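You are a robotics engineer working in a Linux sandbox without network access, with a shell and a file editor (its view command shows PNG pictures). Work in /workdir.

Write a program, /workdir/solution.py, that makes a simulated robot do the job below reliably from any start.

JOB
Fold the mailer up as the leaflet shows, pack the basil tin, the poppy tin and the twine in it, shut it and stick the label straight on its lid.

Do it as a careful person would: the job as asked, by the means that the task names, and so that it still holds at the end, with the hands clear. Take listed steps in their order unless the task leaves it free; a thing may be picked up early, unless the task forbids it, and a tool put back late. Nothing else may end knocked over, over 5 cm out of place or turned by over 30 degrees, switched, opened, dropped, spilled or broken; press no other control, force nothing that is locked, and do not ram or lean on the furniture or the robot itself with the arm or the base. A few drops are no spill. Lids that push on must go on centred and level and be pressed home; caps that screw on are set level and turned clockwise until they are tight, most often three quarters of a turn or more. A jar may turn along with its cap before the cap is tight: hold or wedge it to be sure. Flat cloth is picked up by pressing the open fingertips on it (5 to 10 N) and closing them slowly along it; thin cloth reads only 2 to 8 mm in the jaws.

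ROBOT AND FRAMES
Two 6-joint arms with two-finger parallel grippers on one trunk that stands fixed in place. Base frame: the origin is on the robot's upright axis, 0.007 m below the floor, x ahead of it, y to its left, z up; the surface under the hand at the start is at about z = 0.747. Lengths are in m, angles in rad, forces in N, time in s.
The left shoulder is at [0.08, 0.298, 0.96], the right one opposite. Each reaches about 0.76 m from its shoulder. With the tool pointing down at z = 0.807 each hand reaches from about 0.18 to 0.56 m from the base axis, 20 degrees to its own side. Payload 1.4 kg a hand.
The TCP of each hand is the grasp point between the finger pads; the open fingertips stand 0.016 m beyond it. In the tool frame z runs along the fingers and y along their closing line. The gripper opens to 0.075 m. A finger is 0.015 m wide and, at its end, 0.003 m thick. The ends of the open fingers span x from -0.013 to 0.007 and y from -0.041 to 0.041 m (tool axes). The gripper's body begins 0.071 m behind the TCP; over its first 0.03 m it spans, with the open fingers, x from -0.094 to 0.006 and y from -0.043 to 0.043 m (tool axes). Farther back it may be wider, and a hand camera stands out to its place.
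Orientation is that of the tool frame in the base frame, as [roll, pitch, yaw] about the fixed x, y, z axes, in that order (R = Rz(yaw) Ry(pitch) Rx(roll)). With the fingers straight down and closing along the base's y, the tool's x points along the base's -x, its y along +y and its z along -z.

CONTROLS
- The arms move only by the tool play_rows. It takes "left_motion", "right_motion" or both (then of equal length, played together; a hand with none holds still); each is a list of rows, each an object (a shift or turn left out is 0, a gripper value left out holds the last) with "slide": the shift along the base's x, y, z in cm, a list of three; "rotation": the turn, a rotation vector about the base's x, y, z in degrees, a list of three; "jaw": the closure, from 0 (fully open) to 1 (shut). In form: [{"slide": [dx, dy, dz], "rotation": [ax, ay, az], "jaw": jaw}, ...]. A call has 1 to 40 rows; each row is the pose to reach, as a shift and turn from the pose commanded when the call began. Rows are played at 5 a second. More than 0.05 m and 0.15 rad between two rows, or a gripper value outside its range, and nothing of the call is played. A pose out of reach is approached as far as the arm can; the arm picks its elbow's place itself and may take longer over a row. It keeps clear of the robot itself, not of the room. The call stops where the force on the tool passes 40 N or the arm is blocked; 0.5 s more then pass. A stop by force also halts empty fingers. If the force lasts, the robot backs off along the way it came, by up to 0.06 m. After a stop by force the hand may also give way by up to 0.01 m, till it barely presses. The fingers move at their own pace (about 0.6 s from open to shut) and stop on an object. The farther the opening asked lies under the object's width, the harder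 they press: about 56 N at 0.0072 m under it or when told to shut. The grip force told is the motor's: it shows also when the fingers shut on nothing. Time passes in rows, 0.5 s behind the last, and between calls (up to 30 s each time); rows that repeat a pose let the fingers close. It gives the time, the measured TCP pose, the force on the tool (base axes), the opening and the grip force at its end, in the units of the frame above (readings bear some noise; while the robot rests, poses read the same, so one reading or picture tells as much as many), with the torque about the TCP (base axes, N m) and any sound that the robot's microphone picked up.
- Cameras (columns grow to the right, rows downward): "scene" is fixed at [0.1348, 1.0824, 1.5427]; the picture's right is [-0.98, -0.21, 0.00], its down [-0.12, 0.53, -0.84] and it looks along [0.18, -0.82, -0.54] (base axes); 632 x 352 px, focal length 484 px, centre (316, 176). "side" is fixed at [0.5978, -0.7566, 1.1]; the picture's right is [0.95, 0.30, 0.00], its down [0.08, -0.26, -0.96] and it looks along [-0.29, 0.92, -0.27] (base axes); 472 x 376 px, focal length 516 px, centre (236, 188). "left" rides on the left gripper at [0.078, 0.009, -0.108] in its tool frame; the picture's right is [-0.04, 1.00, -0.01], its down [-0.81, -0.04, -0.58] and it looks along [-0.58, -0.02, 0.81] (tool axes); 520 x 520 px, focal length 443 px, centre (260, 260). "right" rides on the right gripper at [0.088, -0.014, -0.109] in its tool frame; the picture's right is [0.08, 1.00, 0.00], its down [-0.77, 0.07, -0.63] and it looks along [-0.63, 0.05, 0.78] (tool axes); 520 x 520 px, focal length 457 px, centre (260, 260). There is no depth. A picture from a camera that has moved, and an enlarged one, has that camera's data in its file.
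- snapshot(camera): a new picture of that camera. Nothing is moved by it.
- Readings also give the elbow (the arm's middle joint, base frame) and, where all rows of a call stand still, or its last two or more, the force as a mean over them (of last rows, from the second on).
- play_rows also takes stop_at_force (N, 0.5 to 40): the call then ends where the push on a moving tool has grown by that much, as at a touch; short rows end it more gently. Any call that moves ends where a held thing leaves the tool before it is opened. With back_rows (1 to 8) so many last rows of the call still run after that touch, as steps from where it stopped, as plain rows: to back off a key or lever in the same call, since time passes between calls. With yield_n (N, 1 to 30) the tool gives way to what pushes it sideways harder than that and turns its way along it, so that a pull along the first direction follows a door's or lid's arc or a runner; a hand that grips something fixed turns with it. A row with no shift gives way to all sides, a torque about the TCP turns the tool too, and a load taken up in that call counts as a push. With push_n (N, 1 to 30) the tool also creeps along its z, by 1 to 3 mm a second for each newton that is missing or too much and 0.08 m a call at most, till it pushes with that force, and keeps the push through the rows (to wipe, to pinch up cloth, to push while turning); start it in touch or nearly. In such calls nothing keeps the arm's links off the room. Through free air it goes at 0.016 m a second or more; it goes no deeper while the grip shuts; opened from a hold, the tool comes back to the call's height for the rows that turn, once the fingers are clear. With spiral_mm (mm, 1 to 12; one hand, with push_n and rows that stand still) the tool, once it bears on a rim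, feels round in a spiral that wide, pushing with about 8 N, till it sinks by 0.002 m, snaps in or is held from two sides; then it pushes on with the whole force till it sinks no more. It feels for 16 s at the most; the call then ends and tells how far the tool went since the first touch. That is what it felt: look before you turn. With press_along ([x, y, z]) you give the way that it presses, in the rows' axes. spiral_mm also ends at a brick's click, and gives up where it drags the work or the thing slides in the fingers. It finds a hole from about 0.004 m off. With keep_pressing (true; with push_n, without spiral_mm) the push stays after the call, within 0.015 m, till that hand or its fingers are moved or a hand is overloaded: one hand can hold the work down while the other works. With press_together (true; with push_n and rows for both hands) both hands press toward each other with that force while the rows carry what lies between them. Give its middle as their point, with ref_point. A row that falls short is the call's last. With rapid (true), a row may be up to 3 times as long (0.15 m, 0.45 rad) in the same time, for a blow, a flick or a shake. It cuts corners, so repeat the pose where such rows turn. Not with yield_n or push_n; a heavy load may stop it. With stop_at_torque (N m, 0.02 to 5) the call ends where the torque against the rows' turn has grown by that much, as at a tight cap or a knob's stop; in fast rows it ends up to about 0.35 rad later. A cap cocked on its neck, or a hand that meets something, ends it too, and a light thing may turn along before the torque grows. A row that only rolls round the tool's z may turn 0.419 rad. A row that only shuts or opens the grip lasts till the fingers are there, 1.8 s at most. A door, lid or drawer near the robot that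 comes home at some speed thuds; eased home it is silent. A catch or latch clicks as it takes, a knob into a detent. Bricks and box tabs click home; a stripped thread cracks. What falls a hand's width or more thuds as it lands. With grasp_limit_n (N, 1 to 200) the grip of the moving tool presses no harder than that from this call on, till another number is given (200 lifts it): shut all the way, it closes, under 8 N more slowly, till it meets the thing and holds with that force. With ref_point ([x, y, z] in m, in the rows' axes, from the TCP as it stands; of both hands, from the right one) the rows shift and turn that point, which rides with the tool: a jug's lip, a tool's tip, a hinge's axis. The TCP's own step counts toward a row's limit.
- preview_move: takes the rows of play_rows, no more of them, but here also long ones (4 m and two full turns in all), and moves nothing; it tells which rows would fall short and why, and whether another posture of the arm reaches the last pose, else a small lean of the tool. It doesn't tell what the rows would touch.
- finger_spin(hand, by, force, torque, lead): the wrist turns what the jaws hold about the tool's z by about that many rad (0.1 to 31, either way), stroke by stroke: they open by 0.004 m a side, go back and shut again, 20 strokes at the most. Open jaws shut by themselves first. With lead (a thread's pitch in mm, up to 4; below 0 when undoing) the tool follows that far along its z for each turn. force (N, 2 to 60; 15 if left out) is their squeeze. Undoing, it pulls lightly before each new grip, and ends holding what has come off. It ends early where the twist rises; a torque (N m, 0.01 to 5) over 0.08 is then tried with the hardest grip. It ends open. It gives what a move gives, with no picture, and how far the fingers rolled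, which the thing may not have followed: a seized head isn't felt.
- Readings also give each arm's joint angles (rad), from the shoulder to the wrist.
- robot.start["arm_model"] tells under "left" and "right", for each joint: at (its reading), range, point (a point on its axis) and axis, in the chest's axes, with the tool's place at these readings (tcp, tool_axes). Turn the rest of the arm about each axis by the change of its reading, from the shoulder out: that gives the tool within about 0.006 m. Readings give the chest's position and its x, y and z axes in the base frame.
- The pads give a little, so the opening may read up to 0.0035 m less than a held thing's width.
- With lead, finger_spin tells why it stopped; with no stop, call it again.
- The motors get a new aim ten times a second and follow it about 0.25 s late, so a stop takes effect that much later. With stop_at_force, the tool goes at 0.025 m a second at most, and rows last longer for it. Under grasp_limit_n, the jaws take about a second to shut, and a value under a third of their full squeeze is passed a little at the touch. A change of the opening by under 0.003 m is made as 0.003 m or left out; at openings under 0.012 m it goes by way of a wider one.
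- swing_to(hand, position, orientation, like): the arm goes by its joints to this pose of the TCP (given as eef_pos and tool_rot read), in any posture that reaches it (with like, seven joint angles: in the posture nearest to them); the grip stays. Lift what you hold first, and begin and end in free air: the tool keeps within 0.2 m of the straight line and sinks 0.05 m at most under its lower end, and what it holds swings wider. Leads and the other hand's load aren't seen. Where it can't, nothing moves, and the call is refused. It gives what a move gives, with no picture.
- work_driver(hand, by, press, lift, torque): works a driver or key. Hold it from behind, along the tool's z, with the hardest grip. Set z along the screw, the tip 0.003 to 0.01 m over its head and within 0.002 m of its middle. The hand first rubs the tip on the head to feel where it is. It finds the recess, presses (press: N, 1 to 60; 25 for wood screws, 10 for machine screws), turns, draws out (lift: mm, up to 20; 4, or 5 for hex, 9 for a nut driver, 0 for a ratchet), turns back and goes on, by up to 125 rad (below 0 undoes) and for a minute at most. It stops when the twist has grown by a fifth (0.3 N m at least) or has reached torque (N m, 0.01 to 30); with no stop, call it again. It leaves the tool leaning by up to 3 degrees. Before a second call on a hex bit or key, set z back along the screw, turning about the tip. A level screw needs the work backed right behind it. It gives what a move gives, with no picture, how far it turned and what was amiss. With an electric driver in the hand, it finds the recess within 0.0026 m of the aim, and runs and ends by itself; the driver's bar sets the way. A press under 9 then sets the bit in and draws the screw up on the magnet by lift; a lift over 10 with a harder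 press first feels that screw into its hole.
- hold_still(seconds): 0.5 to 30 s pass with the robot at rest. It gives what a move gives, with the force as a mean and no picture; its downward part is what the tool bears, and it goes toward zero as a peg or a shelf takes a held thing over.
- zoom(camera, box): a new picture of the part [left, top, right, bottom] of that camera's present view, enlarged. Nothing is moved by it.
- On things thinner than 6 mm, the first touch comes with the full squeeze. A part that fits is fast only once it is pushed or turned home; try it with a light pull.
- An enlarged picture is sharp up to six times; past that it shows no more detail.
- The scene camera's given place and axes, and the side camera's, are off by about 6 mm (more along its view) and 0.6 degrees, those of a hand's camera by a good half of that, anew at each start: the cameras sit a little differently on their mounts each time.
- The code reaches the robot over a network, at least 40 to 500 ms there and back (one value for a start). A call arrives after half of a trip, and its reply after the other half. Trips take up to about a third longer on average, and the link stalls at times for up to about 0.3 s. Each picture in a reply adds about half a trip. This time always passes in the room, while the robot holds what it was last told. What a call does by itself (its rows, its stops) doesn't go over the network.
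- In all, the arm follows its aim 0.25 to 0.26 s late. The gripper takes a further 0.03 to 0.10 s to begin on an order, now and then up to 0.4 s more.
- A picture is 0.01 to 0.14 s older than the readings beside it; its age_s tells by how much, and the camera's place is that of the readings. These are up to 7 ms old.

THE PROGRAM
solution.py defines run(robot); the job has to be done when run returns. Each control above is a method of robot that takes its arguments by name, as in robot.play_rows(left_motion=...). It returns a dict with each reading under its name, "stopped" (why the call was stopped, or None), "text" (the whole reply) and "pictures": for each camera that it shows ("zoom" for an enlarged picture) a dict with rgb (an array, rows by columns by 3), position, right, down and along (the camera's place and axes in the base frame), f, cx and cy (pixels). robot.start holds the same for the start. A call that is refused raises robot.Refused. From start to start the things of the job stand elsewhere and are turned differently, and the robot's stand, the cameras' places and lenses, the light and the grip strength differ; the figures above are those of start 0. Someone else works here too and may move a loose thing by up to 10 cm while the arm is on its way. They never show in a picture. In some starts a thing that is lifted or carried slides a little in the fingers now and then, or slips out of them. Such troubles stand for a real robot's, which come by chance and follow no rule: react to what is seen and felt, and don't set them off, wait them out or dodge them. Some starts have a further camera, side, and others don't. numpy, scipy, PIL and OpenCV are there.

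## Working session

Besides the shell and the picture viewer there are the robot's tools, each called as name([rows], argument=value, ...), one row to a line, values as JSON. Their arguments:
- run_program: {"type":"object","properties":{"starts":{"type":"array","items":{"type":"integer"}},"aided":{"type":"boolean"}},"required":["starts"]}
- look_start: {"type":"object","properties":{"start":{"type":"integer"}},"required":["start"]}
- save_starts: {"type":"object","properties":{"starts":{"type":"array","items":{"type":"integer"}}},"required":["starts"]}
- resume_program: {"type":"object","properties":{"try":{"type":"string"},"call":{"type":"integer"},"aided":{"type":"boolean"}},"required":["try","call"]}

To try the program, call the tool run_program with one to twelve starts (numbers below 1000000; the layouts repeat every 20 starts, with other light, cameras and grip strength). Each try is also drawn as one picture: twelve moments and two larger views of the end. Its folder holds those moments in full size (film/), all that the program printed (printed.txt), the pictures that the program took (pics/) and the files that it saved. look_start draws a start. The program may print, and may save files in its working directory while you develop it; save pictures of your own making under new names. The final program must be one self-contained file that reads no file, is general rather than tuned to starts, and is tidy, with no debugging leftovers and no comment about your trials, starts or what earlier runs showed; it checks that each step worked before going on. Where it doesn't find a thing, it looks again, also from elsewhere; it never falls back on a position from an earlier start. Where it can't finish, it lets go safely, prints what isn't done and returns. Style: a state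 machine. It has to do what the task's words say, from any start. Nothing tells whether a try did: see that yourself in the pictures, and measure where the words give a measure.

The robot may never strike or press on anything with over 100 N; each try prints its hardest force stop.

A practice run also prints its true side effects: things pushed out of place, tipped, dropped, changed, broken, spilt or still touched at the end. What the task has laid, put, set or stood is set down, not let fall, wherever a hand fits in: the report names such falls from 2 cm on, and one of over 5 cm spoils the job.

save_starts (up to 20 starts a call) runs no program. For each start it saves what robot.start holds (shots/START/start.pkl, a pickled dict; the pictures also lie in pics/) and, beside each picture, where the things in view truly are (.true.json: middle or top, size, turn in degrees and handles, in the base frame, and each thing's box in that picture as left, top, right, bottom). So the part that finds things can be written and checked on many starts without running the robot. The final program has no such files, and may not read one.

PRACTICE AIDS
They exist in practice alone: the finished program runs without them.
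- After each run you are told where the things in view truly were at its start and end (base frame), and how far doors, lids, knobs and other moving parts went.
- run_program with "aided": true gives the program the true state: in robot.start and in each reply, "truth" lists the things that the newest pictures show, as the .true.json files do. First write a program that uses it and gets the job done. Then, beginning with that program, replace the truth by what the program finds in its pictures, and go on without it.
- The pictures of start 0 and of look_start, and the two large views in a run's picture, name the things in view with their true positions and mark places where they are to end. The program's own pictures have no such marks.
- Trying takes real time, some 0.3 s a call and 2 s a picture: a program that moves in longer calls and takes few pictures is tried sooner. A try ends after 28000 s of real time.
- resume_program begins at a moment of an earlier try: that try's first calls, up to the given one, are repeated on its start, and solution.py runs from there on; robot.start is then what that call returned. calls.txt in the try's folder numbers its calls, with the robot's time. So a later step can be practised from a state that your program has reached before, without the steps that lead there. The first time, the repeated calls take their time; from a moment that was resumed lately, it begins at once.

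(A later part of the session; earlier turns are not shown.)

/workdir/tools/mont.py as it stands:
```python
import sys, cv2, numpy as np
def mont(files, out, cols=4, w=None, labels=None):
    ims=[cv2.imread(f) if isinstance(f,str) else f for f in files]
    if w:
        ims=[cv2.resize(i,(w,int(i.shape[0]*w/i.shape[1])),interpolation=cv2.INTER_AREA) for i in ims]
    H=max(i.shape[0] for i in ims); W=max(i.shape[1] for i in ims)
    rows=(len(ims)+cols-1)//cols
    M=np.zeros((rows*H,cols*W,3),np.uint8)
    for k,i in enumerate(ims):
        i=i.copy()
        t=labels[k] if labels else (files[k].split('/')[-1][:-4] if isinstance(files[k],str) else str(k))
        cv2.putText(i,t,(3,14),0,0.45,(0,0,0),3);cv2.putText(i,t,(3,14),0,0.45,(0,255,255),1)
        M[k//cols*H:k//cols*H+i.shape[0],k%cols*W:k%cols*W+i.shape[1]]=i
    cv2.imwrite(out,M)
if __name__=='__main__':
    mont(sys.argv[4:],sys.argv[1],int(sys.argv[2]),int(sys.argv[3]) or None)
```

run_program(starts=[300,301,302,303,304,305,306,307,308,309,310,311])

```text
start 300: the program ran to its end; ended at 1694 s after 805 calls; force stops 0; side effects: none; picture: runs/107_start300/film.png
truly, at the start (base frame, m): mailer middle [0.306, 0.013, 0.749], turned -95.0 degrees; basil tin middle [0.525, 0.293, 0.756], turned -100.0 degrees; mailer inside top [0.31, 0.013, 0.75], turned -95.0 degrees; poppy tin middle [0.252, 0.364, 0.756], turned 78.0 degrees; twine middle [0.325, 0.318, 0.757], turned 119.0 degrees; label middle [0.506, -0.265, 0.822], turned -91.0 degrees; mailer left inner wall middle [0.322, 0.205, 0.749], turned to 0.0 degrees (shut 90.0, open 0.0); mailer left wall top middle [0.319, 0.175, 0.749], turned to 0.0 degrees (shut 90.0, open 0.0); mailer front wall middle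 [0.225, 0.02, 0.749], turned to -0.0 degrees (shut 90.0, open 0.0); mailer left outer wall middle [0.317, 0.144, 0.749], turned to -0.0 degrees (shut 90.0, open 0.0); mailer right front ear middle [0.217, -0.103, 0.749], turned to -0.0 degrees (shut 90.0, open 0.0); mailer right outer wall middle [0.296, -0.117, 0.749], turned to -0.0 degrees (shut 90.0, open 0.0); mailer back wall middle [0.388, 0.007, 0.749], turned to -0.0 degrees (shut 90.0, open 0.0); mailer left front ear middle [0.236, 0.143, 0.749], turned to -0.0 degrees (shut 90.0, open 0.0); mailer left back ear middle [0.396, 0.13, 0.749], turned to 0.0 degrees (shut 90.0, open 0.0); mailer right wall top middle [0.294, -0.148, 0.749], turned to 0.0 degrees (shut 90.0, open 0.0)
truly, at the end (base frame, m): mailer middle [0.385, -0.002, 0.749], turned -86.0 degrees; basil tin middle [0.398, -0.05, 0.759], turned -81.0 degrees; mailer inside top [0.389, -0.002, 0.75], turned -86.0 degrees; poppy tin middle [0.395, 0.05, 0.759], turned -6.0 degrees; twine middle [0.373, -0.003, 0.76], turned -118.0 degrees; label middle [0.386, -0.02, 0.803], turned -87.0 degrees; mailer right wall top middle [0.392, -0.102, 0.804], turned to 80.6 degrees (shut 90.0, open 0.0); mailer right front ear middle [0.362, -0.104, 0.775], turned to 89.5 degrees (shut 90.0, open 0.0); label feeder middle [0.546, -0.266, 0.785], turned -91.0 degrees; mailer right outer wall middle [0.393, -0.105, 0.776], turned to 89.6 degrees (shut 90.0, open 0.0); mailer right inner wall middle [0.392, -0.098, 0.778], turned to 98.5 degrees (shut 90.0, open 0.0); mailer right lid wing middle [0.392, -0.092, 0.781], turned to 95.3 degrees (shut 90.0, open 0.0); mailer left wall top middle [0.378, 0.098, 0.803], turned to 93.2 degrees (shut 90.0,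 open 0.0); mailer right back ear middle [0.422, -0.1, 0.774], turned to 89.5 degrees (shut 90.0, open 0.0); mailer left front ear middle [0.347, 0.096, 0.775], turned to 89.5 degrees (shut 90.0, open 0.0); mailer left outer wall middle [0.378, 0.101, 0.776], turned to 89.5 degrees (shut 90.0, open 0.0)
truly, parts that move: mailer left inner wall turns from 90 (shut) to 0 (open) degrees: 0 at the start, 0 to 104.2 on the way, 86 at the end; mailer left wall top turns from 90 (shut) to 0 (open) degrees: 0 at the start, -0.1 to 98.4 on the way, 93.2 at the end; mailer front wall turns from 90 (shut) to 0 (open) degrees: -0 at the start, -0 to 160.5 on the way, 89.2 at the end; mailer left outer wall turns from 90 (shut) to 0 (open) degrees: -0 at the start, -0.1 to 91.7 on the way, 89.5 at the end; mailer right front ear turns from 90 (shut) to 0 (open) degrees: -0 at the start, -76 to 142.7 on the way, 89.5 at the end; mailer right outer wall turns from 90 (shut) to 0 (open) degrees: -0 at the start, -0 to 90.5 on the way, 89.6 at the end; mailer back wall turns from 90 (shut) to 0 (open) degrees: -0 at the start, -0 to 91.4 on the way, 91.2 at the end; mailer left front ear turns from 90 (shut) to 0 (open) degrees: -0 at the start, -76 to 149.4 on the way, 89.5 at the end
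The label lies 2 mm and 1 degrees from its place.

start 301: the program ran to its end; ended at 1577 s after 803 calls; force stops 0; side effects: none; picture: runs/107_start301/film.png
truly, at the start (base frame, m): mailer middle [0.393, 0.017, 0.745], turned -107.0 degrees; basil tin middle [0.491, 0.324, 0.753], turned 137.0 degrees; mailer inside top [0.397, 0.015, 0.746], turned -107.0 degrees; poppy tin middle [0.601, 0.297, 0.753], turned -107.0 degrees; twine middle [0.254, 0.337, 0.753], turned 67.0 degrees; label middle [0.474, -0.239, 0.818], turned -109.0 degrees; mailer right front ear middle [0.28, -0.078, 0.745], turned to -0.0 degrees (shut 90.0, open 0.0); mailer left front ear middle [0.353, 0.158, 0.745], turned to -0.0 degrees (shut 90.0, open 0.0); mailer left inner wall middle [0.45, 0.2, 0.745], turned to 0.0 degrees (shut 90.0, open 0.0); mailer right outer wall middle [0.354, -0.109, 0.745], turned to -0.0 degrees (shut 90.0, open 0.0); mailer left wall top middle [0.441, 0.171, 0.745], turned to 0.0 degrees (shut 90.0, open 0.0); mailer right wall top middle [0.345, -0.138, 0.745], turned to 0.0 degrees (shut 90.0, open 0.0); mailer front wall middle [0.315, 0.041, 0.745], turned to -0.0 degrees (shut 90.0, open 0.0); mailer right inner wall middle [0.336, -0.167, 0.745], turned to 0.0 degrees (shut 90.0, open 0.0); mailer left outer wall middle [0.432, 0.142, 0.745], turned to -0.0 degrees (shut 90.0, open 0.0); mailer right back ear middle [0.433, -0.125, 0.745], turned to 0.0 degrees (shut 90.0, open 0.0)
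truly, at the end (base frame, m): mailer middle [0.384, 0.013, 0.745], turned -89.0 degrees; basil tin middle [0.395, -0.035, 0.756], turned 168.0 degrees; mailer inside top [0.388, 0.013, 0.746], turned -89.0 degrees; poppy tin middle [0.392, 0.058, 0.756], turned -89.0 degrees; twine middle [0.372, 0.012, 0.756], turned -170.0 degrees; label middle [0.385, -0.008, 0.799], turned -89.0 degrees; label feeder middle [0.512, -0.252, 0.781], turned -109.0 degrees; mailer right wall top middle [0.386, -0.088, 0.8], turned to 81.1 degrees (shut 90.0, open 0.0); mailer right front ear middle [0.355, -0.088, 0.771], turned to 89.5 degrees (shut 90.0, open 0.0); mailer right outer wall middle [0.386, -0.091, 0.772], turned to 89.6 degrees (shut 90.0, open 0.0); mailer left wall top middle [0.382, 0.113, 0.8], turned to 85.1 degrees (shut 90.0, open 0.0); mailer right inner wall middle [0.386, -0.084, 0.774], turned to 98.1 degrees (shut 90.0, open 0.0); mailer right lid wing middle [0.386, -0.079, 0.778], turned to 92.0 degrees (shut 90.0, open 0.0); mailer left front ear middle [0.351, 0.112, 0.771], turned to 89.5 degrees (shut 90.0, open 0.0); mailer left outer wall middle [0.382, 0.116, 0.772], turned to 89.5 degrees (shut 90.0, open 0.0); mailer right back ear middle [0.416, -0.087, 0.77], turned to 89.5 degrees (shut 90.0, open 0.0)
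truly, parts that move: mailer right front ear turns from 90 (shut) to 0 (open) degrees: -0 at the start, -74.3 to 142 on the way, 89.5 at the end; mailer left front ear turns from 90 (shut) to 0 (open) degrees: -0 at the start, -74.3 to 149.7 on the way, 89.5 at the end; mailer left inner wall turns from 90 (shut) to 0 (open) degrees: 0 at the start, 0 to 105.8 on the way, 94.1 at the end; mailer right outer wall turns from 90 (shut) to 0 (open) degrees: -0 at the start, -0.1 to 90.5 on the way, 89.6 at the end; mailer left wall top turns from 90 (shut) to 0 (open) degrees: 0 at the start, -0.1 to 96.3 on the way, 85.1 at the end; mailer right wall top turns from 90 (shut) to 0 (open) degrees: 0 at the start, -0.3 to 99.4 on the way, 81.1 at the end; mailer front wall turns from 90 (shut) to 0 (open) degrees: -0 at the start, -0 to 159.9 on the way, 89.3 at the end; mailer right inner wall turns from 90 (shut) to 0 (open) degrees: 0 at the start, 0 to 106.9 on the way, 98.1 at the end
The label lies 2 mm and 1 degrees from its place.

start 302: the program ran to its end; ended at 1633 s after 816 calls; force stops 0; side effects: none; picture: runs/107_start302/film.png
truly, at the start (base frame, m): mailer middle [0.374, -0.075, 0.751], turned -109.0 degrees; basil tin middle [0.609, 0.255, 0.758], turned -157.0 degrees; mailer inside top [0.378, -0.076, 0.752], turned -109.0 degrees; poppy tin middle [0.466, 0.165, 0.758], turned -39.0 degrees; twine middle [0.56, 0.115, 0.759], turned -62.0 degrees; label middle [0.435, -0.329, 0.824], turned -97.0 degrees; mailer right outer wall middle [0.33, -0.199, 0.751], turned to -0.0 degrees (shut 90.0, open 0.0); mailer right front ear middle [0.257, -0.165, 0.751], turned to -0.0 degrees (shut 90.0, open 0.0); mailer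 right wall top middle [0.32, -0.228, 0.751], turned to 0.0 degrees (shut 90.0, open 0.0); mailer front wall middle [0.297, -0.048, 0.751], turned to -0.0 degrees (shut 90.0, open 0.0); mailer right inner wall middle [0.31, -0.256, 0.751], turned to 0.0 degrees (shut 90.0, open 0.0); mailer right back ear middle [0.408, -0.218, 0.751], turned to 0.0 degrees (shut 90.0, open 0.0); mailer back wall middle [0.451, -0.102, 0.751], turned to -0.0 degrees (shut 90.0, open 0.0); mailer right lid wing middle [0.489, -0.235, 0.751], turned to 0.0 degrees (shut 90.0, open 0.0); mailer lid middle [0.526, -0.129, 0.751], turned to -0.0 degrees (shut 90.0, open 0.0); mailer left front ear middle [0.339, 0.068, 0.751], turned to -0.0 degrees (shut 90.0, open 0.0)
truly, at the end (base frame, m): mailer middle [0.385, -0.021, 0.751], turned -88.0 degrees; basil tin middle [0.398, -0.068, 0.761], turned -156.0 degrees; mailer inside top [0.389, -0.021, 0.752], turned -88.0 degrees; poppy tin middle [0.397, 0.025, 0.761], turned -84.0 degrees; twine middle [0.378, -0.021, 0.762], turned -64.0 degrees; label middle [0.386, -0.041, 0.805], turned -88.0 degrees; label feeder middle [0.475, -0.334, 0.787], turned -97.0 degrees; mailer right wall top middle [0.388, -0.121, 0.806], turned to 93.4 degrees (shut 90.0, open 0.0); mailer right front ear middle [0.357, -0.122, 0.777], turned to 89.5 degrees (shut 90.0, open 0.0); mailer right outer wall middle [0.388, -0.125, 0.779], turned to 89.5 degrees (shut 90.0, open 0.0); mailer right inner wall middle [0.388, -0.117, 0.779], turned to 85.8 degrees (shut 90.0, open 0.0); mailer right lid wing middle [0.388, -0.112, 0.784], turned to 93.8 degrees (shut 90.0, open 0.0); mailer right back ear middle [0.418, -0.12, 0.777], turned to 89.5 degrees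 (shut 90.0, open 0.0); mailer left wall top middle [0.383, 0.079, 0.807], turned to 80.4 degrees (shut 90.0, open 0.0); mailer left front ear middle [0.352, 0.078, 0.777], turned to 89.5 degrees (shut 90.0, open 0.0); mailer left outer wall middle [0.383, 0.082, 0.779], turned to 89.6 degrees (shut 90.0, open 0.0)
truly, parts that move: mailer right outer wall turns from 90 (shut) to 0 (open) degrees: -0 at the start, -0 to 90.4 on the way, 89.5 at the end; mailer right front ear turns from 90 (shut) to 0 (open) degrees: -0 at the start, -77 to 146 on the way, 89.5 at the end; mailer right wall top turns from 90 (shut) to 0 (open) degrees: 0 at the start, -0.3 to 99.3 on the way, 93.4 at the end; mailer front wall turns from 90 (shut) to 0 (open) degrees: -0 at the start, -0 to 160.7 on the way, 89.3 at the end; mailer right inner wall turns from 90 (shut) to 0 (open) degrees: 0 at the start, 0 to 109.2 on the way, 85.8 at the end; mailer right back ear turns from 90 (shut) to 0 (open) degrees: 0 at the start, -2.8 to 151.9 on the way, 89.5 at the end; mailer back wall turns from 90 (shut) to 0 (open) degrees: -0 at the start, -0 to 91.4 on the way, 91.1 at the end; mailer right lid wing turns from 90 (shut) to 0 (open) degrees: 0 at the start, 0 to 172 on the way, 93.8 at the end
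Trouble in making room beside the blank: the basil tin has moved
The label lies 2 mm and 0 degrees from its place.

start 303: the program ran to its end; ended at 1900 s after 798 calls; force stops 0; side effects: none; picture: runs/107_start303/film.png
truly, at the start (base frame, m): mailer middle [0.465, -0.16, 0.736], turned -87.0 degrees; basil tin middle [0.578, 0.253, 0.744], turned -86.0 degrees; mailer inside top [0.469, -0.16, 0.737], turned -87.0 degrees; poppy tin middle [0.679, 0.151, 0.744], turned 71.0 degrees; twine middle [0.607, 0.117, 0.745], turned -59.0 degrees; label middle [0.678, -0.401, 0.809], turned -87.0 degrees; mailer front wall middle [0.384, -0.165, 0.736], turned to -0.0 degrees (shut 90.0, open 0.0); mailer right front ear middle [0.393, -0.288, 0.736], turned to -0.0 degrees (shut 90.0, open 0.0); mailer left front ear middle [0.378, -0.042, 0.736], turned to -0.0 degrees (shut 90.0, open 0.0); mailer right outer wall middle [0.473, -0.291, 0.736], turned to -0.0 degrees (shut 90.0, open 0.0); mailer right wall top middle [0.475, -0.322, 0.736], turned to 0.0 degrees (shut 90.0, open 0.0); mailer left outer wall middle [0.458, -0.03, 0.736], turned to -0.0 degrees (shut 90.0, open 0.0); mailer back wall middle [0.547, -0.155, 0.736], turned to -0.0 degrees (shut 90.0, open 0.0); mailer right inner wall middle [0.477, -0.352, 0.736], turned to 0.0 degrees (shut 90.0, open 0.0); mailer left wall top middle [0.456, 0.001, 0.736], turned to 0.0 degrees (shut 90.0, open 0.0); mailer right back ear middle [0.553, -0.279, 0.736], turned to 0.0 degrees (shut 90.0, open 0.0)
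truly, at the end (base frame, m): mailer middle [0.399, -0.034, 0.736], turned -92.0 degrees; basil tin middle [0.409, -0.085, 0.747], turned -72.0 degrees; mailer inside top [0.403, -0.034, 0.737], turned -92.0 degrees; poppy tin middle [0.415, 0.015, 0.747], turned 57.0 degrees; twine middle [0.387, -0.034, 0.748], turned -59.0 degrees; label middle [0.397, -0.051, 0.791], turned -93.0 degrees; mailer right wall top middle [0.396, -0.135, 0.791], turned to 80.9 degrees (shut 90.0, open 0.0); mailer right front ear middle [0.365, -0.134, 0.762], turned to 89.5 degrees (shut 90.0, open 0.0); mailer right outer wall middle [0.396, -0.138, 0.764], turned to 89.6 degrees (shut 90.0, open 0.0); mailer right inner wall middle [0.396, -0.131, 0.765], turned to 98.3 degrees (shut 90.0, open 0.0); mailer right lid wing middle [0.397, -0.125, 0.769], turned to 95.0 degrees (shut 90.0, open 0.0); mailer right back ear middle [0.426, -0.135, 0.761], turned to 89.5 degrees (shut 90.0, open 0.0); mailer left wall top middle [0.401, 0.066, 0.791], turned to 80.3 degrees (shut 90.0, open 0.0); mailer left front ear middle [0.371, 0.067, 0.762], turned to 89.5 degrees (shut 90.0, open 0.0); mailer left outer wall middle [0.401, 0.069, 0.764], turned to 89.6 degrees (shut 90.0, open 0.0)
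truly, parts that move: mailer front wall turns from 90 (shut) to 0 (open) degrees: -0 at the start, -0 to 161.3 on the way, 89.3 at the end; mailer right front ear turns from 90 (shut) to 0 (open) degrees: -0 at the start, -78.9 to 142.6 on the way, 89.5 at the end; mailer left front ear turns from 90 (shut) to 0 (open) degrees: -0 at the start, -78.9 to 147.6 on the way, 89.5 at the end; mailer right outer wall turns from 90 (shut) to 0 (open) degrees: -0 at the start, -0 to 90.4 on the way, 89.6 at the end; mailer right wall top turns from 90 (shut) to 0 (open) degrees: 0 at the start, -0.3 to 99.5 on the way, 80.9 at the end; mailer left outer wall turns from 90 (shut) to 0 (open) degrees: -0 at the start, -0.1 to 91.2 on the way, 89.6 at the end; mailer back wall turns from 90 (shut) to 0 (open) degrees: -0 at the start, -0 to 91.4 on the way, 91.1 at the end; mailer right inner wall turns from 90 (shut) to 0 (open) degrees: 0 at the start, 0 to 104.6 on the way, 98.3 at the end
The label lies 3 mm and 2 degrees from its place.

start 304: the program ran to its end; ended at 1691 s after 767 calls; force stops 0; side effects: none; picture: runs/107_start304/film.png
truly, at the start (base frame, m): mailer middle [0.316, 0.078, 0.742], turned -110.0 degrees; basil tin middle [0.489, 0.293, 0.75], turned -170.0 degrees; mailer inside top [0.32, 0.076, 0.743], turned -110.0 degrees; poppy tin middle [0.461, 0.413, 0.75], turned -127.0 degrees; twine middle [0.321, 0.371, 0.75], turned -172.0 degrees; label middle [0.593, -0.247, 0.815], turned -115.0 degrees; mailer right outer wall middle [0.271, -0.045, 0.742], turned to -0.0 degrees (shut 90.0, open 0.0); mailer right front ear middle [0.198, -0.011, 0.742], turned to -0.0 degrees (shut 90.0, open 0.0); mailer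 right wall top middle [0.26, -0.074, 0.742], turned to 0.0 degrees (shut 90.0, open 0.0); mailer right back ear middle [0.349, -0.066, 0.742], turned to 0.0 degrees (shut 90.0, open 0.0); mailer front wall middle [0.24, 0.106, 0.742], turned to -0.0 degrees (shut 90.0, open 0.0); mailer right inner wall middle [0.25, -0.103, 0.742], turned to 0.0 degrees (shut 90.0, open 0.0); mailer back wall middle [0.393, 0.049, 0.742], turned to -0.0 degrees (shut 90.0, open 0.0); mailer left inner wall middle [0.382, 0.258, 0.742], turned to 0.0 degrees (shut 90.0, open 0.0); mailer left wall top middle [0.372, 0.229, 0.742], turned to 0.0 degrees (shut 90.0, open 0.0); mailer left front ear middle [0.283, 0.221, 0.742], turned to -0.0 degrees (shut 90.0, open 0.0)
truly, at the end (base frame, m): mailer middle [0.394, -0.007, 0.742], turned -88.0 degrees; basil tin middle [0.409, -0.061, 0.753], turned 173.0 degrees; mailer inside top [0.398, -0.007, 0.743], turned -88.0 degrees; poppy tin middle [0.402, 0.04, 0.753], turned -109.0 degrees; twine middle [0.383, -0.011, 0.753], turned -130.0 degrees; label middle [0.394, -0.031, 0.796], turned -89.0 degrees; mailer right wall top middle [0.397, -0.107, 0.797], turned to 81.0 degrees (shut 90.0, open 0.0); mailer left wall top middle [0.391, 0.093, 0.797], turned to 85.8 degrees (shut 90.0, open 0.0); mailer right front ear middle [0.366, -0.108, 0.768], turned to 89.5 degrees (shut 90.0, open 0.0); mailer left front ear middle [0.361, 0.092, 0.768], turned to 89.5 degrees (shut 90.0, open 0.0); mailer right outer wall middle [0.397, -0.11, 0.769], turned to 89.6 degrees (shut 90.0, open 0.0); mailer left outer wall middle [0.391, 0.097, 0.769], turned to 89.5 degrees (shut 90.0, open 0.0); mailer right inner wall middle [0.397, -0.103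, 0.771], turned to 98.2 degrees (shut 90.0, open 0.0); mailer left inner wall middle [0.391, 0.089, 0.77], turned to 93.5 degrees (shut 90.0, open 0.0); mailer right lid wing middle [0.397, -0.099, 0.774], turned to 88.9 degrees (shut 90.0, open 0.0); mailer left lid wing middle [0.392, 0.08, 0.775], turned to 103.2 degrees (shut 90.0, open 0.0)
truly, parts that move: mailer right outer wall turns from 90 (shut) to 0 (open) degrees: -0 at the start, -0 to 90.5 on the way, 89.6 at the end; mailer right front ear turns from 90 (shut) to 0 (open) degrees: -0 at the start, -77.1 to 141.9 on the way, 89.5 at the end; mailer right wall top turns from 90 (shut) to 0 (open) degrees: 0 at the start, -0.3 to 99.4 on the way, 81 at the end; mailer right back ear turns from 90 (shut) to 0 (open) degrees: 0 at the start, -3.2 to 150.3 on the way, 89.5 at the end; mailer front wall turns from 90 (shut) to 0 (open) degrees: -0 at the start, -0 to 160.7 on the way, 89.2 at the end; mailer right inner wall turns from 90 (shut) to 0 (open) degrees: 0 at the start, 0 to 109.9 on the way, 98.2 at the end; mailer back wall turns from 90 (shut) to 0 (open) degrees: -0 at the start, -0 to 91.4 on the way, 91.2 at the end; mailer left inner wall turns from 90 (shut) to 0 (open) degrees: 0 at the start, 0 to 110.3 on the way, 93.5 at the end
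The label lies 5 mm and 1 degrees from its place.

start 305: the program ran to its end; ended at 1361 s after 704 calls; force stops 0; side effects: none; picture: runs/107_start305/film.png
truly, at the start (base frame, m): mailer middle [0.347, -0.016, 0.74], turned -98.0 degrees; basil tin middle [0.513, 0.257, 0.747], turned -92.0 degrees; mailer inside top [0.351, -0.017, 0.741], turned -98.0 degrees; poppy tin middle [0.556, 0.124, 0.747], turned -176.0 degrees; twine middle [0.555, 0.344, 0.748], turned -14.0 degrees; label middle [0.518, -0.299, 0.813], turned -118.0 degrees; mailer right outer wall middle [0.329, -0.146, 0.74], turned to -0.0 degrees (shut 90.0, open 0.0); mailer right front ear middle [0.251, -0.128, 0.74], turned to -0.0 degrees (shut 90.0, open 0.0); mailer right wall top middle [0.325, -0.177, 0.74], turned to 0.0 degrees (shut 90.0, open 0.0); mailer right back ear middle [0.409, -0.15, 0.74], turned to 0.0 degrees (shut 90.0, open 0.0); mailer front wall middle [0.267, -0.005, 0.74], turned to -0.0 degrees (shut 90.0, open 0.0); mailer right inner wall middle [0.32, -0.207, 0.74], turned to 0.0 degrees (shut 90.0, open 0.0); mailer back wall middle [0.428, -0.028, 0.74], turned to -0.0 degrees (shut 90.0, open 0.0); mailer right lid wing middle [0.492, -0.15, 0.74], turned to 0.0 degrees (shut 90.0, open 0.0); mailer lid middle [0.507, -0.039, 0.74], turned to -0.0 degrees (shut 90.0, open 0.0); mailer left outer wall middle [0.365, 0.113, 0.74], turned to -0.0 degrees (shut 90.0, open 0.0)
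truly, at the end (base frame, m): mailer middle [0.394, -0.009, 0.74], turned -88.0 degrees; basil tin middle [0.407, -0.058, 0.75], turned -63.0 degrees; mailer inside top [0.398, -0.008, 0.741], turned -88.0 degrees; poppy tin middle [0.407, 0.037, 0.75], turned 173.0 degrees; twine middle [0.381, -0.01, 0.751], turned -16.0 degrees; label middle [0.393, -0.031, 0.794], turned -88.0 degrees; label feeder middle [0.553, -0.318, 0.776], turned -118.0 degrees; mailer right wall top middle [0.397, -0.109, 0.795], turned to 80.9 degrees (shut 90.0, open 0.0); mailer right front ear middle [0.366, -0.11, 0.766], turned to 89.5 degrees (shut 90.0, open 0.0); mailer right outer wall middle [0.397, -0.112, 0.767], turned to 89.6 degrees (shut 90.0, open 0.0); mailer right inner wall middle [0.397, -0.105, 0.769], turned to 98.2 degrees (shut 90.0, open 0.0); mailer right lid wing middle [0.397, -0.1, 0.773], turned to 92.4 degrees (shut 90.0, open 0.0); mailer left wall top middle [0.39, 0.092, 0.795], turned to 80.2 degrees (shut 90.0, open 0.0); mailer right back ear middle [0.427, -0.108, 0.765], turned to 89.5 degrees (shut 90.0, open 0.0); mailer left front ear middle [0.36, 0.09, 0.766], turned to 89.5 degrees (shut 90.0, open 0.0); mailer left outer wall middle [0.39, 0.095, 0.767], turned to 89.6 degrees (shut 90.0, open 0.0)
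truly, parts that move: mailer right outer wall turns from 90 (shut) to 0 (open) degrees: -0 at the start, -0 to 90.5 on the way, 89.6 at the end; mailer right front ear turns from 90 (shut) to 0 (open) degrees: -0 at the start, -75.3 to 146.1 on the way, 89.5 at the end; mailer right wall top turns from 90 (shut) to 0 (open) degrees: 0 at the start, -0.3 to 98.6 on the way, 80.9 at the end; mailer right back ear turns from 90 (shut) to 0 (open) degrees: 0 at the start, -2.4 to 152.2 on the way, 89.5 at the end; mailer front wall turns from 90 (shut) to 0 (open) degrees: -0 at the start, -0 to 160.2 on the way, 89.2 at the end; mailer right inner wall turns from 90 (shut) to 0 (open) degrees: 0 at the start, 0 to 100.2 on the way, 98.2 at the end; mailer back wall turns from 90 (shut) to 0 (open) degrees: -0 at the start, -0 to 91.4 on the way, 91.2 at the end; mailer right lid wing turns from 90 (shut) to 0 (open) degrees: 0 at the start, 0 to 172 on the way, 92.4 at the end
The label lies 4 mm and 0 degrees from its place.

start 306: the program ran to its end; ended at 1596 s after 741 calls; force stops 0; side effects: none; picture: runs/107_start306/film.png
truly, at the start (base frame, m): mailer middle [0.388, 0.162, 0.747], turned -86.0 degrees; basil tin middle [0.44, 0.577, 0.754], turned -178.0 degrees; mailer inside top [0.392, 0.162, 0.748], turned -86.0 degrees; poppy tin middle [0.52, 0.435, 0.754], turned 171.0 degrees; twine middle [0.451, 0.35, 0.755], turned -159.0 degrees; label middle [0.636, -0.093, 0.82], turned -84.0 degrees; mailer right front ear middle [0.316, 0.033, 0.747], turned to -0.0 degrees (shut 90.0, open 0.0); mailer right outer wall middle [0.397, 0.031, 0.747], turned to -0.0 degrees (shut 90.0, open 0.0); mailer right wall top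 middle [0.399, 0.0, 0.747], turned to 0.0 degrees (shut 90.0, open 0.0); mailer right inner wall middle [0.401, -0.03, 0.747], turned to 0.0 degrees (shut 90.0, open 0.0); mailer front wall middle [0.307, 0.157, 0.747], turned to -0.0 degrees (shut 90.0, open 0.0); mailer left front ear middle [0.3, 0.28, 0.747], turned to -0.0 degrees (shut 90.0, open 0.0); mailer left inner wall middle [0.376, 0.354, 0.747], turned to 0.0 degrees (shut 90.0, open 0.0); mailer right back ear middle [0.476, 0.044, 0.747], turned to 0.0 degrees (shut 90.0, open 0.0); mailer left wall top middle [0.378, 0.323, 0.747], turned to 0.0 degrees (shut 90.0, open 0.0); mailer left outer wall middle [0.38, 0.293, 0.747], turned to -0.0 degrees (shut 90.0, open 0.0)
truly, at the end (base frame, m): mailer middle [0.373, -0.007, 0.747], turned -88.0 degrees; basil tin middle [0.387, -0.05, 0.757], turned -176.0 degrees; mailer inside top [0.377, -0.007, 0.748], turned -88.0 degrees; poppy tin middle [0.385, 0.043, 0.757], turned 177.0 degrees; twine middle [0.362, -0.006, 0.758], turned 108.0 degrees; label middle [0.372, -0.026, 0.801], turned -88.0 degrees; mailer left wall top middle [0.37, 0.093, 0.802], turned to 93.5 degrees (shut 90.0, open 0.0); mailer left front ear middle [0.339, 0.092, 0.773], turned to 89.5 degrees (shut 90.0, open 0.0); mailer right wall top middle [0.376, -0.107, 0.802], turned to 80.8 degrees (shut 90.0, open 0.0); mailer left outer wall middle [0.37, 0.097, 0.774], turned to 89.5 degrees (shut 90.0, open 0.0); mailer right front ear middle [0.345, -0.108, 0.773], turned to 89.5 degrees (shut 90.0, open 0.0); mailer left inner wall middle [0.37, 0.09, 0.774], turned to 85.8 degrees (shut 90.0, open 0.0); mailer right outer wall middle [0.376, -0.11, 0.774], turned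 to 89.6 degrees (shut 90.0, open 0.0); mailer left lid wing middle [0.371, 0.081, 0.78], turned to 103.3 degrees (shut 90.0, open 0.0); mailer left back ear middle [0.4, 0.094, 0.772], turned to 89.5 degrees (shut 90.0, open 0.0); mailer right inner wall middle [0.376, -0.103, 0.776], turned to 98.4 degrees (shut 90.0, open 0.0)
truly, parts that move: mailer right front ear turns from 90 (shut) to 0 (open) degrees: -0 at the start, -76.2 to 142 on the way, 89.5 at the end; mailer right outer wall turns from 90 (shut) to 0 (open) degrees: -0 at the start, -0 to 90.5 on the way, 89.6 at the end; mailer right wall top turns from 90 (shut) to 0 (open) degrees: 0 at the start, -0.3 to 99.3 on the way, 80.8 at the end; mailer right inner wall turns from 90 (shut) to 0 (open) degrees: 0 at the start, 0 to 108.1 on the way, 98.4 at the end; mailer front wall turns from 90 (shut) to 0 (open) degrees: -0 at the start, -0 to 160.5 on the way, 89.3 at the end; mailer left front ear turns from 90 (shut) to 0 (open) degrees: -0 at the start, -76.2 to 149.3 on the way, 89.5 at the end; mailer left inner wall turns from 90 (shut) to 0 (open) degrees: 0 at the start, 0 to 104.3 on the way, 85.8 at the end; mailer right back ear turns from 90 (shut) to 0 (open) degrees: 0 at the start, -3.3 to 150.1 on the way, 89.5 at the end
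Trouble in packing the poppy tin: the poppy tin has moved
The label lies 5 mm and 0 degrees from its place.

start 307: the program ran to its end; ended at 1574 s after 763 calls; force stops 0; side effects: none; picture: runs/107_start307/film.png
truly, at the start (base frame, m): mailer middle [0.33, -0.185, 0.741], turned -111.0 degrees; basil tin middle [0.343, 0.053, 0.749], turned 91.0 degrees; mailer inside top [0.334, -0.186, 0.743], turned -111.0 degrees; poppy tin middle [0.516, 0.036, 0.749], turned 156.0 degrees; twine middle [0.598, 0.068, 0.75], turned -89.0 degrees; label middle [0.463, -0.467, 0.815], turned -70.0 degrees; mailer right outer wall middle [0.284, -0.307, 0.741], turned to -0.0 degrees (shut 90.0, open 0.0); mailer right back ear middle [0.362, -0.329, 0.741], turned to 0.0 degrees (shut 90.0, open 0.0); mailer back wall middle [0.407, -0.213, 0.741], turned to -0.0 degrees (shut 90.0, open 0.0); mailer right wall top middle [0.274, -0.336, 0.741], turned to 0.0 degrees (shut 90.0, open 0.0); mailer front wall middle [0.254, -0.156, 0.741], turned to -0.0 degrees (shut 90.0, open 0.0); mailer right front ear middle [0.212, -0.272, 0.741], turned to -0.0 degrees (shut 90.0, open 0.0); mailer right inner wall middle [0.263, -0.365, 0.741], turned to 0.0 degrees (shut 90.0, open 0.0); mailer right lid wing middle [0.443, -0.347, 0.741], turned to 0.0 degrees (shut 90.0, open 0.0); mailer lid middle [0.482, -0.241, 0.741], turned to -0.0 degrees (shut 90.0, open 0.0); mailer left outer wall middle [0.376, -0.062, 0.741], turned to -0.0 degrees (shut 90.0, open 0.0)
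truly, at the end (base frame, m): mailer middle [0.39, -0.023, 0.741], turned -88.0 degrees; basil tin middle [0.401, -0.068, 0.752], turned 120.0 degrees; mailer inside top [0.394, -0.022, 0.743], turned -88.0 degrees; poppy tin middle [0.406, 0.025, 0.752], turned 158.0 degrees; twine middle [0.375, -0.022, 0.753], turned -82.0 degrees; label middle [0.39, -0.043, 0.796], turned -88.0 degrees; label feeder middle [0.501, -0.453, 0.777], turned -70.0 degrees; mailer right wall top middle [0.393, -0.123, 0.797], turned to 80.7 degrees (shut 90.0, open 0.0); mailer right front ear middle [0.363, -0.124, 0.768], turned to 89.5 degrees (shut 90.0, open 0.0); mailer right outer wall middle [0.393, -0.126, 0.769], turned to 89.6 degrees (shut 90.0, open 0.0); mailer right inner wall middle [0.393, -0.119, 0.77], turned to 98.5 degrees (shut 90.0, open 0.0); mailer right lid wing middle [0.393, -0.113, 0.774], turned to 95.7 degrees (shut 90.0, open 0.0); mailer right back ear middle [0.423, -0.122, 0.767], turned to 89.5 degrees (shut 90.0, open 0.0); mailer left wall top middle [0.386, 0.078, 0.797], turned to 80.5 degrees (shut 90.0, open 0.0); mailer left front ear middle [0.356, 0.076, 0.768], turned to 89.5 degrees (shut 90.0, open 0.0); mailer left outer wall middle [0.386, 0.081, 0.769], turned to 89.6 degrees (shut 90.0, open 0.0)
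truly, parts that move: mailer right outer wall turns from 90 (shut) to 0 (open) degrees: -0 at the start, -0 to 90.4 on the way, 89.6 at the end; mailer right back ear turns from 90 (shut) to 0 (open) degrees: 0 at the start, -2.3 to 151.8 on the way, 89.5 at the end; mailer back wall turns from 90 (shut) to 0 (open) degrees: -0 at the start, -0 to 91.4 on the way, 91.1 at the end; mailer right wall top turns from 90 (shut) to 0 (open) degrees: 0 at the start, -0.3 to 98.8 on the way, 80.7 at the end; mailer front wall turns from 90 (shut) to 0 (open) degrees: -0 at the start, -0 to 161.1 on the way, 89.3 at the end; mailer right front ear turns from 90 (shut) to 0 (open) degrees: -0 at the start, -78.3 to 145.5 on the way, 89.5 at the end; mailer right inner wall turns from 90 (shut) to 0 (open) degrees: 0 at the start, 0 to 104.4 on the way, 98.5 at the end; mailer right lid wing turns from 90 (shut) to 0 (open) degrees: 0 at the start, 0 to 172 on the way, 95.7 at the end
The label lies 3 mm and 0 degrees from its place.

start 308: the program ran to its end; ended at 1931 s after 819 calls; force stops 0; side effects: none; picture: runs/107_start308/film.png
truly, at the start (base frame, m): mailer middle [0.33, 0.018, 0.738], turned -101.0 degrees; basil tin middle [0.263, 0.258, 0.745], turned 45.0 degrees; mailer inside top [0.334, 0.017, 0.74], turned -101.0 degrees; poppy tin middle [0.381, 0.295, 0.745], turned -13.0 degrees; twine middle [0.615, 0.238, 0.747], turned 51.0 degrees; mailer left inner wall middle [0.366, 0.206, 0.738], turned to 0.0 degrees (shut 90.0, open 0.0); mailer left wall top middle [0.36, 0.177, 0.738], turned to 0.0 degrees (shut 90.0, open 0.0); mailer left outer wall middle [0.355, 0.146, 0.738], turned to -0.0 degrees (shut 90.0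, open 0.0); mailer left front ear middle [0.274, 0.154, 0.738], turned to -0.0 degrees (shut 90.0, open 0.0); mailer left back ear middle [0.432, 0.124, 0.738], turned to 0.0 degrees (shut 90.0, open 0.0); mailer right front ear middle [0.227, -0.088, 0.738], turned to -0.0 degrees (shut 90.0, open 0.0); mailer front wall middle [0.25, 0.033, 0.738], turned to -0.0 degrees (shut 90.0, open 0.0); mailer right outer wall middle [0.305, -0.111, 0.738], turned to -0.0 degrees (shut 90.0, open 0.0); mailer right wall top middle [0.299, -0.141, 0.738], turned to 0.0 degrees (shut 90.0, open 0.0); mailer right inner wall middle [0.293, -0.171, 0.738], turned to 0.0 degrees (shut 90.0, open 0.0); mailer right back ear middle [0.385, -0.119, 0.738], turned to 0.0 degrees (shut 90.0, open 0.0)
truly, at the end (base frame, m): mailer middle [0.398, 0.017, 0.738], turned -90.0 degrees; basil tin middle [0.414, -0.034, 0.748], turned -44.0 degrees; mailer inside top [0.402, 0.017, 0.74], turned -90.0 degrees; poppy tin middle [0.413, 0.068, 0.748], turned -14.0 degrees; twine middle [0.389, 0.015, 0.75], turned 42.0 degrees; label middle [0.397, -0.004, 0.793], turned -90.0 degrees; label feeder middle [0.461, -0.296, 0.774], turned -112.0 degrees; mailer left wall top middle [0.399, 0.117, 0.794], turned to 80.7 degrees (shut 90.0, open 0.0); mailer left front ear middle [0.368, 0.118, 0.765], turned to 89.5 degrees (shut 90.0, open 0.0); mailer left outer wall middle [0.399, 0.121, 0.766], turned to 89.6 degrees (shut 90.0, open 0.0); mailer left inner wall middle [0.399, 0.114, 0.768], turned to 98.5 degrees (shut 90.0, open 0.0); mailer left lid wing middle [0.399, 0.105, 0.772], turned to 103.2 degrees (shut 90.0, open 0.0); mailer right wall top middle [0.398, -0.083, 0.794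], turned to 80.8 degrees (shut 90.0, open 0.0); mailer left back ear middle [0.429, 0.117, 0.764], turned to 89.5 degrees (shut 90.0, open 0.0); mailer right front ear middle [0.367, -0.083, 0.765], turned to 89.5 degrees (shut 90.0, open 0.0); mailer right outer wall middle [0.398, -0.086, 0.766], turned to 89.6 degrees (shut 90.0, open 0.0)
truly, parts that move: mailer left inner wall turns from 90 (shut) to 0 (open) degrees: 0 at the start, 0 to 105.9 on the way, 98.5 at the end; mailer left wall top turns from 90 (shut) to 0 (open) degrees: 0 at the start, -0.1 to 98.6 on the way, 80.7 at the end; mailer left outer wall turns from 90 (shut) to 0 (open) degrees: -0 at the start, -0.1 to 90.5 on the way, 89.6 at the end; mailer left front ear turns from 90 (shut) to 0 (open) degrees: -0 at the start, -76.7 to 149 on the way, 89.5 at the end; mailer left back ear turns from 90 (shut) to 0 (open) degrees: 0 at the start, -3.3 to 156.2 on the way, 89.5 at the end; mailer right front ear turns from 90 (shut) to 0 (open) degrees: -0 at the start, -76.7 to 146.4 on the way, 89.5 at the end; mailer front wall turns from 90 (shut) to 0 (open) degrees: -0 at the start, -0 to 160.6 on the way, 89.3 at the end; mailer right outer wall turns from 90 (shut) to 0 (open) degrees: -0 at the start, -0 to 90.4 on the way, 89.6 at the end
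Trouble in making room beside the blank: the poppy tin has moved
Trouble in packing the basil tin: a move was stopped: stopped in row 9 (left hand): the held thing left the tool; the commanded pose is now the measured one
The label lies 6 mm and 0 degrees from its place.

start 309: the program ran to its end; ended at 1714 s after 780 calls; force stops 0; side effects: none; picture: runs/107_start309/film.png
truly, at the start (base frame, m): mailer middle [0.257, 0.149, 0.744], turned -94.0 degrees; basil tin middle [0.422, 0.43, 0.751], turned -14.0 degrees; mailer inside top [0.261, 0.149, 0.745], turned -94.0 degrees; poppy tin middle [0.454, 0.338, 0.751], turned 88.0 degrees; twine middle [0.303, 0.492, 0.752], turned -102.0 degrees; label middle [0.492, -0.186, 0.817], turned -101.0 degrees; mailer right outer wall middle [0.247, 0.018, 0.744], turned to -0.0 degrees (shut 90.0, open 0.0); mailer left inner wall middle [0.27, 0.34, 0.744], turned to 0.0 degrees (shut 90.0, open 0.0); mailer right wall top middle [0.245, -0.013, 0.744], turned to 0.0 degrees (shut 90.0, open 0.0); mailer right back ear middle [0.328, 0.02, 0.744], turned to 0.0 degrees (shut 90.0, open 0.0); mailer left wall top middle [0.268, 0.31, 0.744], turned to 0.0 degrees (shut 90.0, open 0.0); mailer right inner wall middle [0.243, -0.043, 0.744], turned to 0.0 degrees (shut 90.0, open 0.0); mailer left outer wall middle [0.266, 0.279, 0.744], turned to -0.0 degrees (shut 90.0, open 0.0); mailer right front ear middle [0.168, 0.031, 0.744], turned to -0.0 degrees (shut 90.0, open 0.0); mailer left front ear middle [0.185, 0.278, 0.744], turned to -0.0 degrees (shut 90.0, open 0.0); mailer back wall middle [0.338, 0.143, 0.744], turned to -0.0 degrees (shut 90.0, open 0.0)
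truly, at the end (base frame, m): mailer middle [0.389, 0.043, 0.744], turned -90.0 degrees; basil tin middle [0.399, -0.003, 0.754], turned -30.0 degrees; mailer inside top [0.393, 0.043, 0.745], turned -90.0 degrees; poppy tin middle [0.397, 0.093, 0.754], turned 89.0 degrees; twine middle [0.374, 0.044, 0.755], turned -105.0 degrees; label middle [0.39, 0.022, 0.799], turned -90.0 degrees; mailer left wall top middle [0.39, 0.144, 0.799], turned to 80.5 degrees (shut 90.0, open 0.0); mailer left front ear middle [0.359, 0.144, 0.77], turned to 89.5 degrees (shut 90.0, open 0.0); mailer left outer wall middle [0.39, 0.147, 0.771], turned to 89.6 degrees (shut 90.0, open 0.0); mailer left inner wall middle [0.39, 0.14, 0.773], turned to 98.6 degrees (shut 90.0, open 0.0); mailer left lid wing middle [0.39, 0.131, 0.777], turned to 103.3 degrees (shut 90.0, open 0.0); mailer left back ear middle [0.42, 0.143, 0.769], turned to 89.5 degrees (shut 90.0, open 0.0); label feeder middle [0.531, -0.194, 0.78], turned -101.0 degrees; mailer front wall middle [0.335, 0.044, 0.771], turned to 89.3 degrees (shut 90.0, open 0.0); mailer tuck flap middle [0.338, 0.044, 0.771], turned to 88.7 degrees (shut 90.0, open 0.0); mailer lid middle [0.39, 0.043, 0.797], turned to 90.8 degrees (shut 90.0, open 0.0)
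truly, parts that move: mailer right outer wall turns from 90 (shut) to 0 (open) degrees: -0 at the start, -0 to 90.5 on the way, 89.6 at the end; mailer left inner wall turns from 90 (shut) to 0 (open) degrees: 0 at the start, 0 to 110.3 on the way, 98.6 at the end; mailer right wall top turns from 90 (shut) to 0 (open) degrees: 0 at the start, -0.3 to 98.4 on the way, 80.8 at the end; mailer right back ear turns from 90 (shut) to 0 (open) degrees: 0 at the start, -4 to 152.9 on the way, 89.5 at the end; mailer left wall top turns from 90 (shut) to 0 (open) degrees: 0 at the start, -0.1 to 98.1 on the way, 80.5 at the end; mailer right inner wall turns from 90 (shut) to 0 (open) degrees: 0 at the start, 0 to 110.7 on the way, 98.4 at the end; mailer left outer wall turns from 90 (shut) to 0 (open) degrees: -0 at the start, -0.1 to 91.6 on the way, 89.6 at the end; mailer right front ear turns from 90 (shut) to 0 (open) degrees: -0 at the start, -75.3 to 142.8 on the way, 89.5 at the end
The label lies 4 mm and 0 degrees from its place.

start 310: the program ran to its end; ended at 1574 s after 787 calls; force stops 0; side effects: none; picture: runs/107_start310/film.png
truly, at the start (base frame, m): mailer middle [0.388, 0.016, 0.733], turned -75.0 degrees; basil tin middle [0.21, 0.276, 0.741], turned -141.0 degrees; mailer inside top [0.392, 0.017, 0.735], turned -75.0 degrees; poppy tin middle [0.58, 0.314, 0.741], turned -111.0 degrees; twine middle [0.401, 0.288, 0.742], turned 75.0 degrees; label middle [0.481, -0.292, 0.807], turned -66.0 degrees; mailer left inner wall middle [0.337, 0.201, 0.733], turned to 0.0 degrees (shut 90.0, open 0.0); mailer left wall top middle [0.345, 0.172, 0.733], turned to 0.0 degrees (shut 90.0, open 0.0); mailer left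 front ear middle [0.278, 0.113, 0.733], turned to -0.0 degrees (shut 90.0, open 0.0); mailer left outer wall middle [0.353, 0.142, 0.733], turned to -0.0 degrees (shut 90.0, open 0.0); label feeder middle [0.518, -0.276, 0.769], turned -66.0 degrees; mailer left back ear middle [0.433, 0.156, 0.733], turned to 0.0 degrees (shut 90.0, open 0.0); mailer front wall middle [0.31, -0.006, 0.733], turned to -0.0 degrees (shut 90.0, open 0.0); mailer left lid wing middle [0.515, 0.166, 0.733], turned to 0.0 degrees (shut 90.0, open 0.0); mailer right inner wall middle [0.439, -0.17, 0.733], turned to 0.0 degrees (shut 90.0, open 0.0); mailer back wall middle [0.467, 0.037, 0.733], turned to -0.0 degrees (shut 90.0, open 0.0)
truly, at the end (base frame, m): mailer middle [0.392, 0.001, 0.733], turned -88.0 degrees; basil tin middle [0.408, -0.046, 0.744], turned -99.0 degrees; mailer inside top [0.396, 0.001, 0.735], turned -88.0 degrees; poppy tin middle [0.403, 0.046, 0.744], turned -82.0 degrees; twine middle [0.373, -0.001, 0.745], turned 75.0 degrees; label middle [0.392, -0.021, 0.788], turned -89.0 degrees; label feeder middle [0.518, -0.276, 0.769], turned -66.0 degrees; mailer right wall top middle [0.396, -0.099, 0.789], turned to 80.7 degrees (shut 90.0, open 0.0); mailer left wall top middle [0.389, 0.101, 0.789], turned to 79.6 degrees (shut 90.0, open 0.0); mailer right front ear middle [0.365, -0.1, 0.76], turned to 89.5 degrees (shut 90.0, open 0.0); mailer left front ear middle [0.358, 0.1, 0.76], turned to 89.5 degrees (shut 90.0, open 0.0); mailer right outer wall middle [0.396, -0.103, 0.761], turned to 89.6 degrees (shut 90.0, open 0.0); mailer left outer wall middle [0.389, 0.104, 0.761], turned to 89.6 degrees (shut 90.0, open 0.0); mailer right inner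 wall middle [0.396, -0.096, 0.762], turned to 98.5 degrees (shut 90.0, open 0.0); mailer left inner wall middle [0.389, 0.097, 0.762], turned to 99.5 degrees (shut 90.0, open 0.0); mailer right lid wing middle [0.396, -0.089, 0.766], turned to 95.2 degrees (shut 90.0, open 0.0)
truly, parts that move: mailer left inner wall turns from 90 (shut) to 0 (open) degrees: 0 at the start, 0 to 104.7 on the way, 99.5 at the end; mailer left wall top turns from 90 (shut) to 0 (open) degrees: 0 at the start, -0.1 to 86.6 on the way, 79.6 at the end; mailer left front ear turns from 90 (shut) to 0 (open) degrees: -0 at the start, -75.8 to 150.2 on the way, 89.5 at the end; mailer left outer wall turns from 90 (shut) to 0 (open) degrees: -0 at the start, -0.1 to 92.7 on the way, 89.6 at the end; mailer left back ear turns from 90 (shut) to 0 (open) degrees: 0 at the start, -2.9 to 153.2 on the way, 89.5 at the end; mailer front wall turns from 90 (shut) to 0 (open) degrees: -0 at the start, -0 to 160.4 on the way, 89.3 at the end; mailer left lid wing turns from 90 (shut) to 0 (open) degrees: 0 at the start, 0 to 172 on the way, 103.3 at the end; mailer right inner wall turns from 90 (shut) to 0 (open) degrees: 0 at the start, 0 to 110 on the way, 98.5 at the end
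Trouble in packing the poppy tin: a move was stopped: stopped in row 1 (left hand): the held thing left the tool; the commanded pose is now the measured one
The label lies 5 mm and 1 degrees from its place.

start 311: the program ran to its end; ended at 1742 s after 758 calls; force stops 0; side effects: none; picture: runs/107_start311/film.png
truly, at the start (base frame, m): mailer middle [0.361, -0.058, 0.743], turned -74.0 degrees; basil tin middle [0.692, 0.145, 0.751], turned -6.0 degrees; mailer inside top [0.365, -0.057, 0.744], turned -74.0 degrees; poppy tin middle [0.63, 0.215, 0.751], turned 133.0 degrees; twine middle [0.678, 0.316, 0.751], turned 63.0 degrees; label middle [0.569, -0.436, 0.816], turned -69.0 degrees; mailer right inner wall middle [0.415, -0.243, 0.743], turned to 0.0 degrees (shut 90.0, open 0.0); mailer right front ear middle [0.319, -0.199, 0.743], turned to -0.0 degrees (shut 90.0, open 0.0); mailer right wall top middle [0.406, -0.214, 0.743], turned to 0.0 degrees (shut 90.0, open 0.0); mailer right outer wall middle [0.398, -0.184, 0.743], turned to -0.0 degrees (shut 90.0, open 0.0); label feeder middle [0.607, -0.422, 0.779], turned -69.0 degrees; mailer left inner wall middle [0.307, 0.126, 0.743], turned to 0.0 degrees (shut 90.0, open 0.0); mailer left wall top middle [0.315, 0.097, 0.743], turned to 0.0 degrees (shut 90.0, open 0.0)
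truly, at the end (base frame, m): mailer middle [0.396, -0.02, 0.743], turned -86.0 degrees; basil tin middle [0.412, -0.068, 0.754], turned -9.0 degrees; mailer inside top [0.4, -0.02, 0.744], turned -86.0 degrees; poppy tin middle [0.412, 0.027, 0.754], turned 137.0 degrees; twine middle [0.385, -0.02, 0.754], turned 68.0 degrees; label middle [0.399, -0.04, 0.798], turned -87.0 degrees; mailer right wall top middle [0.403, -0.12, 0.798], turned to 93.5 degrees (shut 90.0, open 0.0); mailer right front ear middle [0.372, -0.122, 0.769], turned to 89.5 degrees (shut 90.0, open 0.0); mailer right outer wall middle [0.403, -0.124, 0.771], turned to 89.5 degrees (shut 90.0, open 0.0); mailer right inner wall middle [0.402, -0.116, 0.77], turned to 85.7 degrees (shut 90.0, open 0.0); mailer right lid wing middle [0.402, -0.11, 0.776], turned to 96.8 degrees (shut 90.0, open 0.0); mailer right back ear middle [0.432, -0.118, 0.769], turned to 89.5 degrees (shut 90.0, open 0.0); mailer left wall top middle [0.39, 0.08, 0.799], turned to 80.5 degrees (shut 90.0, open 0.0); label feeder middle [0.607, -0.422, 0.779], turned -69.0 degrees; mailer left front ear middle [0.359, 0.078, 0.769], turned to 89.5 degrees (shut 90.0, open 0.0); mailer left outer wall middle [0.389, 0.083, 0.771], turned to 89.6 degrees (shut 90.0, open 0.0)
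truly, parts that move: mailer right inner wall turns from 90 (shut) to 0 (open) degrees: 0 at the start, 0 to 107.8 on the way, 85.7 at the end; mailer right front ear turns from 90 (shut) to 0 (open) degrees: -0 at the start, -77 to 144 on the way, 89.5 at the end; mailer right wall top turns from 90 (shut) to 0 (open) degrees: 0 at the start, -0.3 to 99.5 on the way, 93.5 at the end; mailer right outer wall turns from 90 (shut) to 0 (open) degrees: -0 at the start, -0 to 90.5 on the way, 89.5 at the end; mailer left inner wall turns from 90 (shut) to 0 (open) degrees: 0 at the start, 0 to 109.1 on the way, 98.6 at the end; mailer left wall top turns from 90 (shut) to 0 (open) degrees: 0 at the start, -0.1 to 98.6 on the way, 80.5 at the end; mailer front wall turns from 90 (shut) to 0 (open) degrees: -0 at the start, -0 to 160.6 on the way, 89.3 at the end; mailer right back ear turns from 90 (shut) to 0 (open) degrees: 0 at the start, -3.3 to 154.7 on the way, 89.5 at the end
Trouble in making room beside the blank: the basil tin has moved
The label lies 2 mm and 1 degrees from its place.
```

```bash
cd /workdir; cp solution.py old/final_b.py; mkdir -p old/v11; cp src/* old/v11/; ls runs/107_start300 runs/107_start300/film; ls runs/107_start300/pics | grep png | tail -4; python3 tools/mont.py v/a.png 4 400 $(for s in $(seq 300 311); do ls runs/107_start$s/pics/*_left.png | sort -V | tail -1; done)
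```

```text
runs/107_start300:
calls.txt
film
film.png
pics
printed.txt
solution.py

runs/107_start300/film:
00_0s.png
01_37s.png
02_82s.png
03_142s.png
04_234s.png
05_367s.png
06_595s.png
07_736s.png
08_919s.png
09_1136s.png
10_1408s.png
11_1694s.png
850_right.png
855_left.png
866_left.png
867_right.png
```

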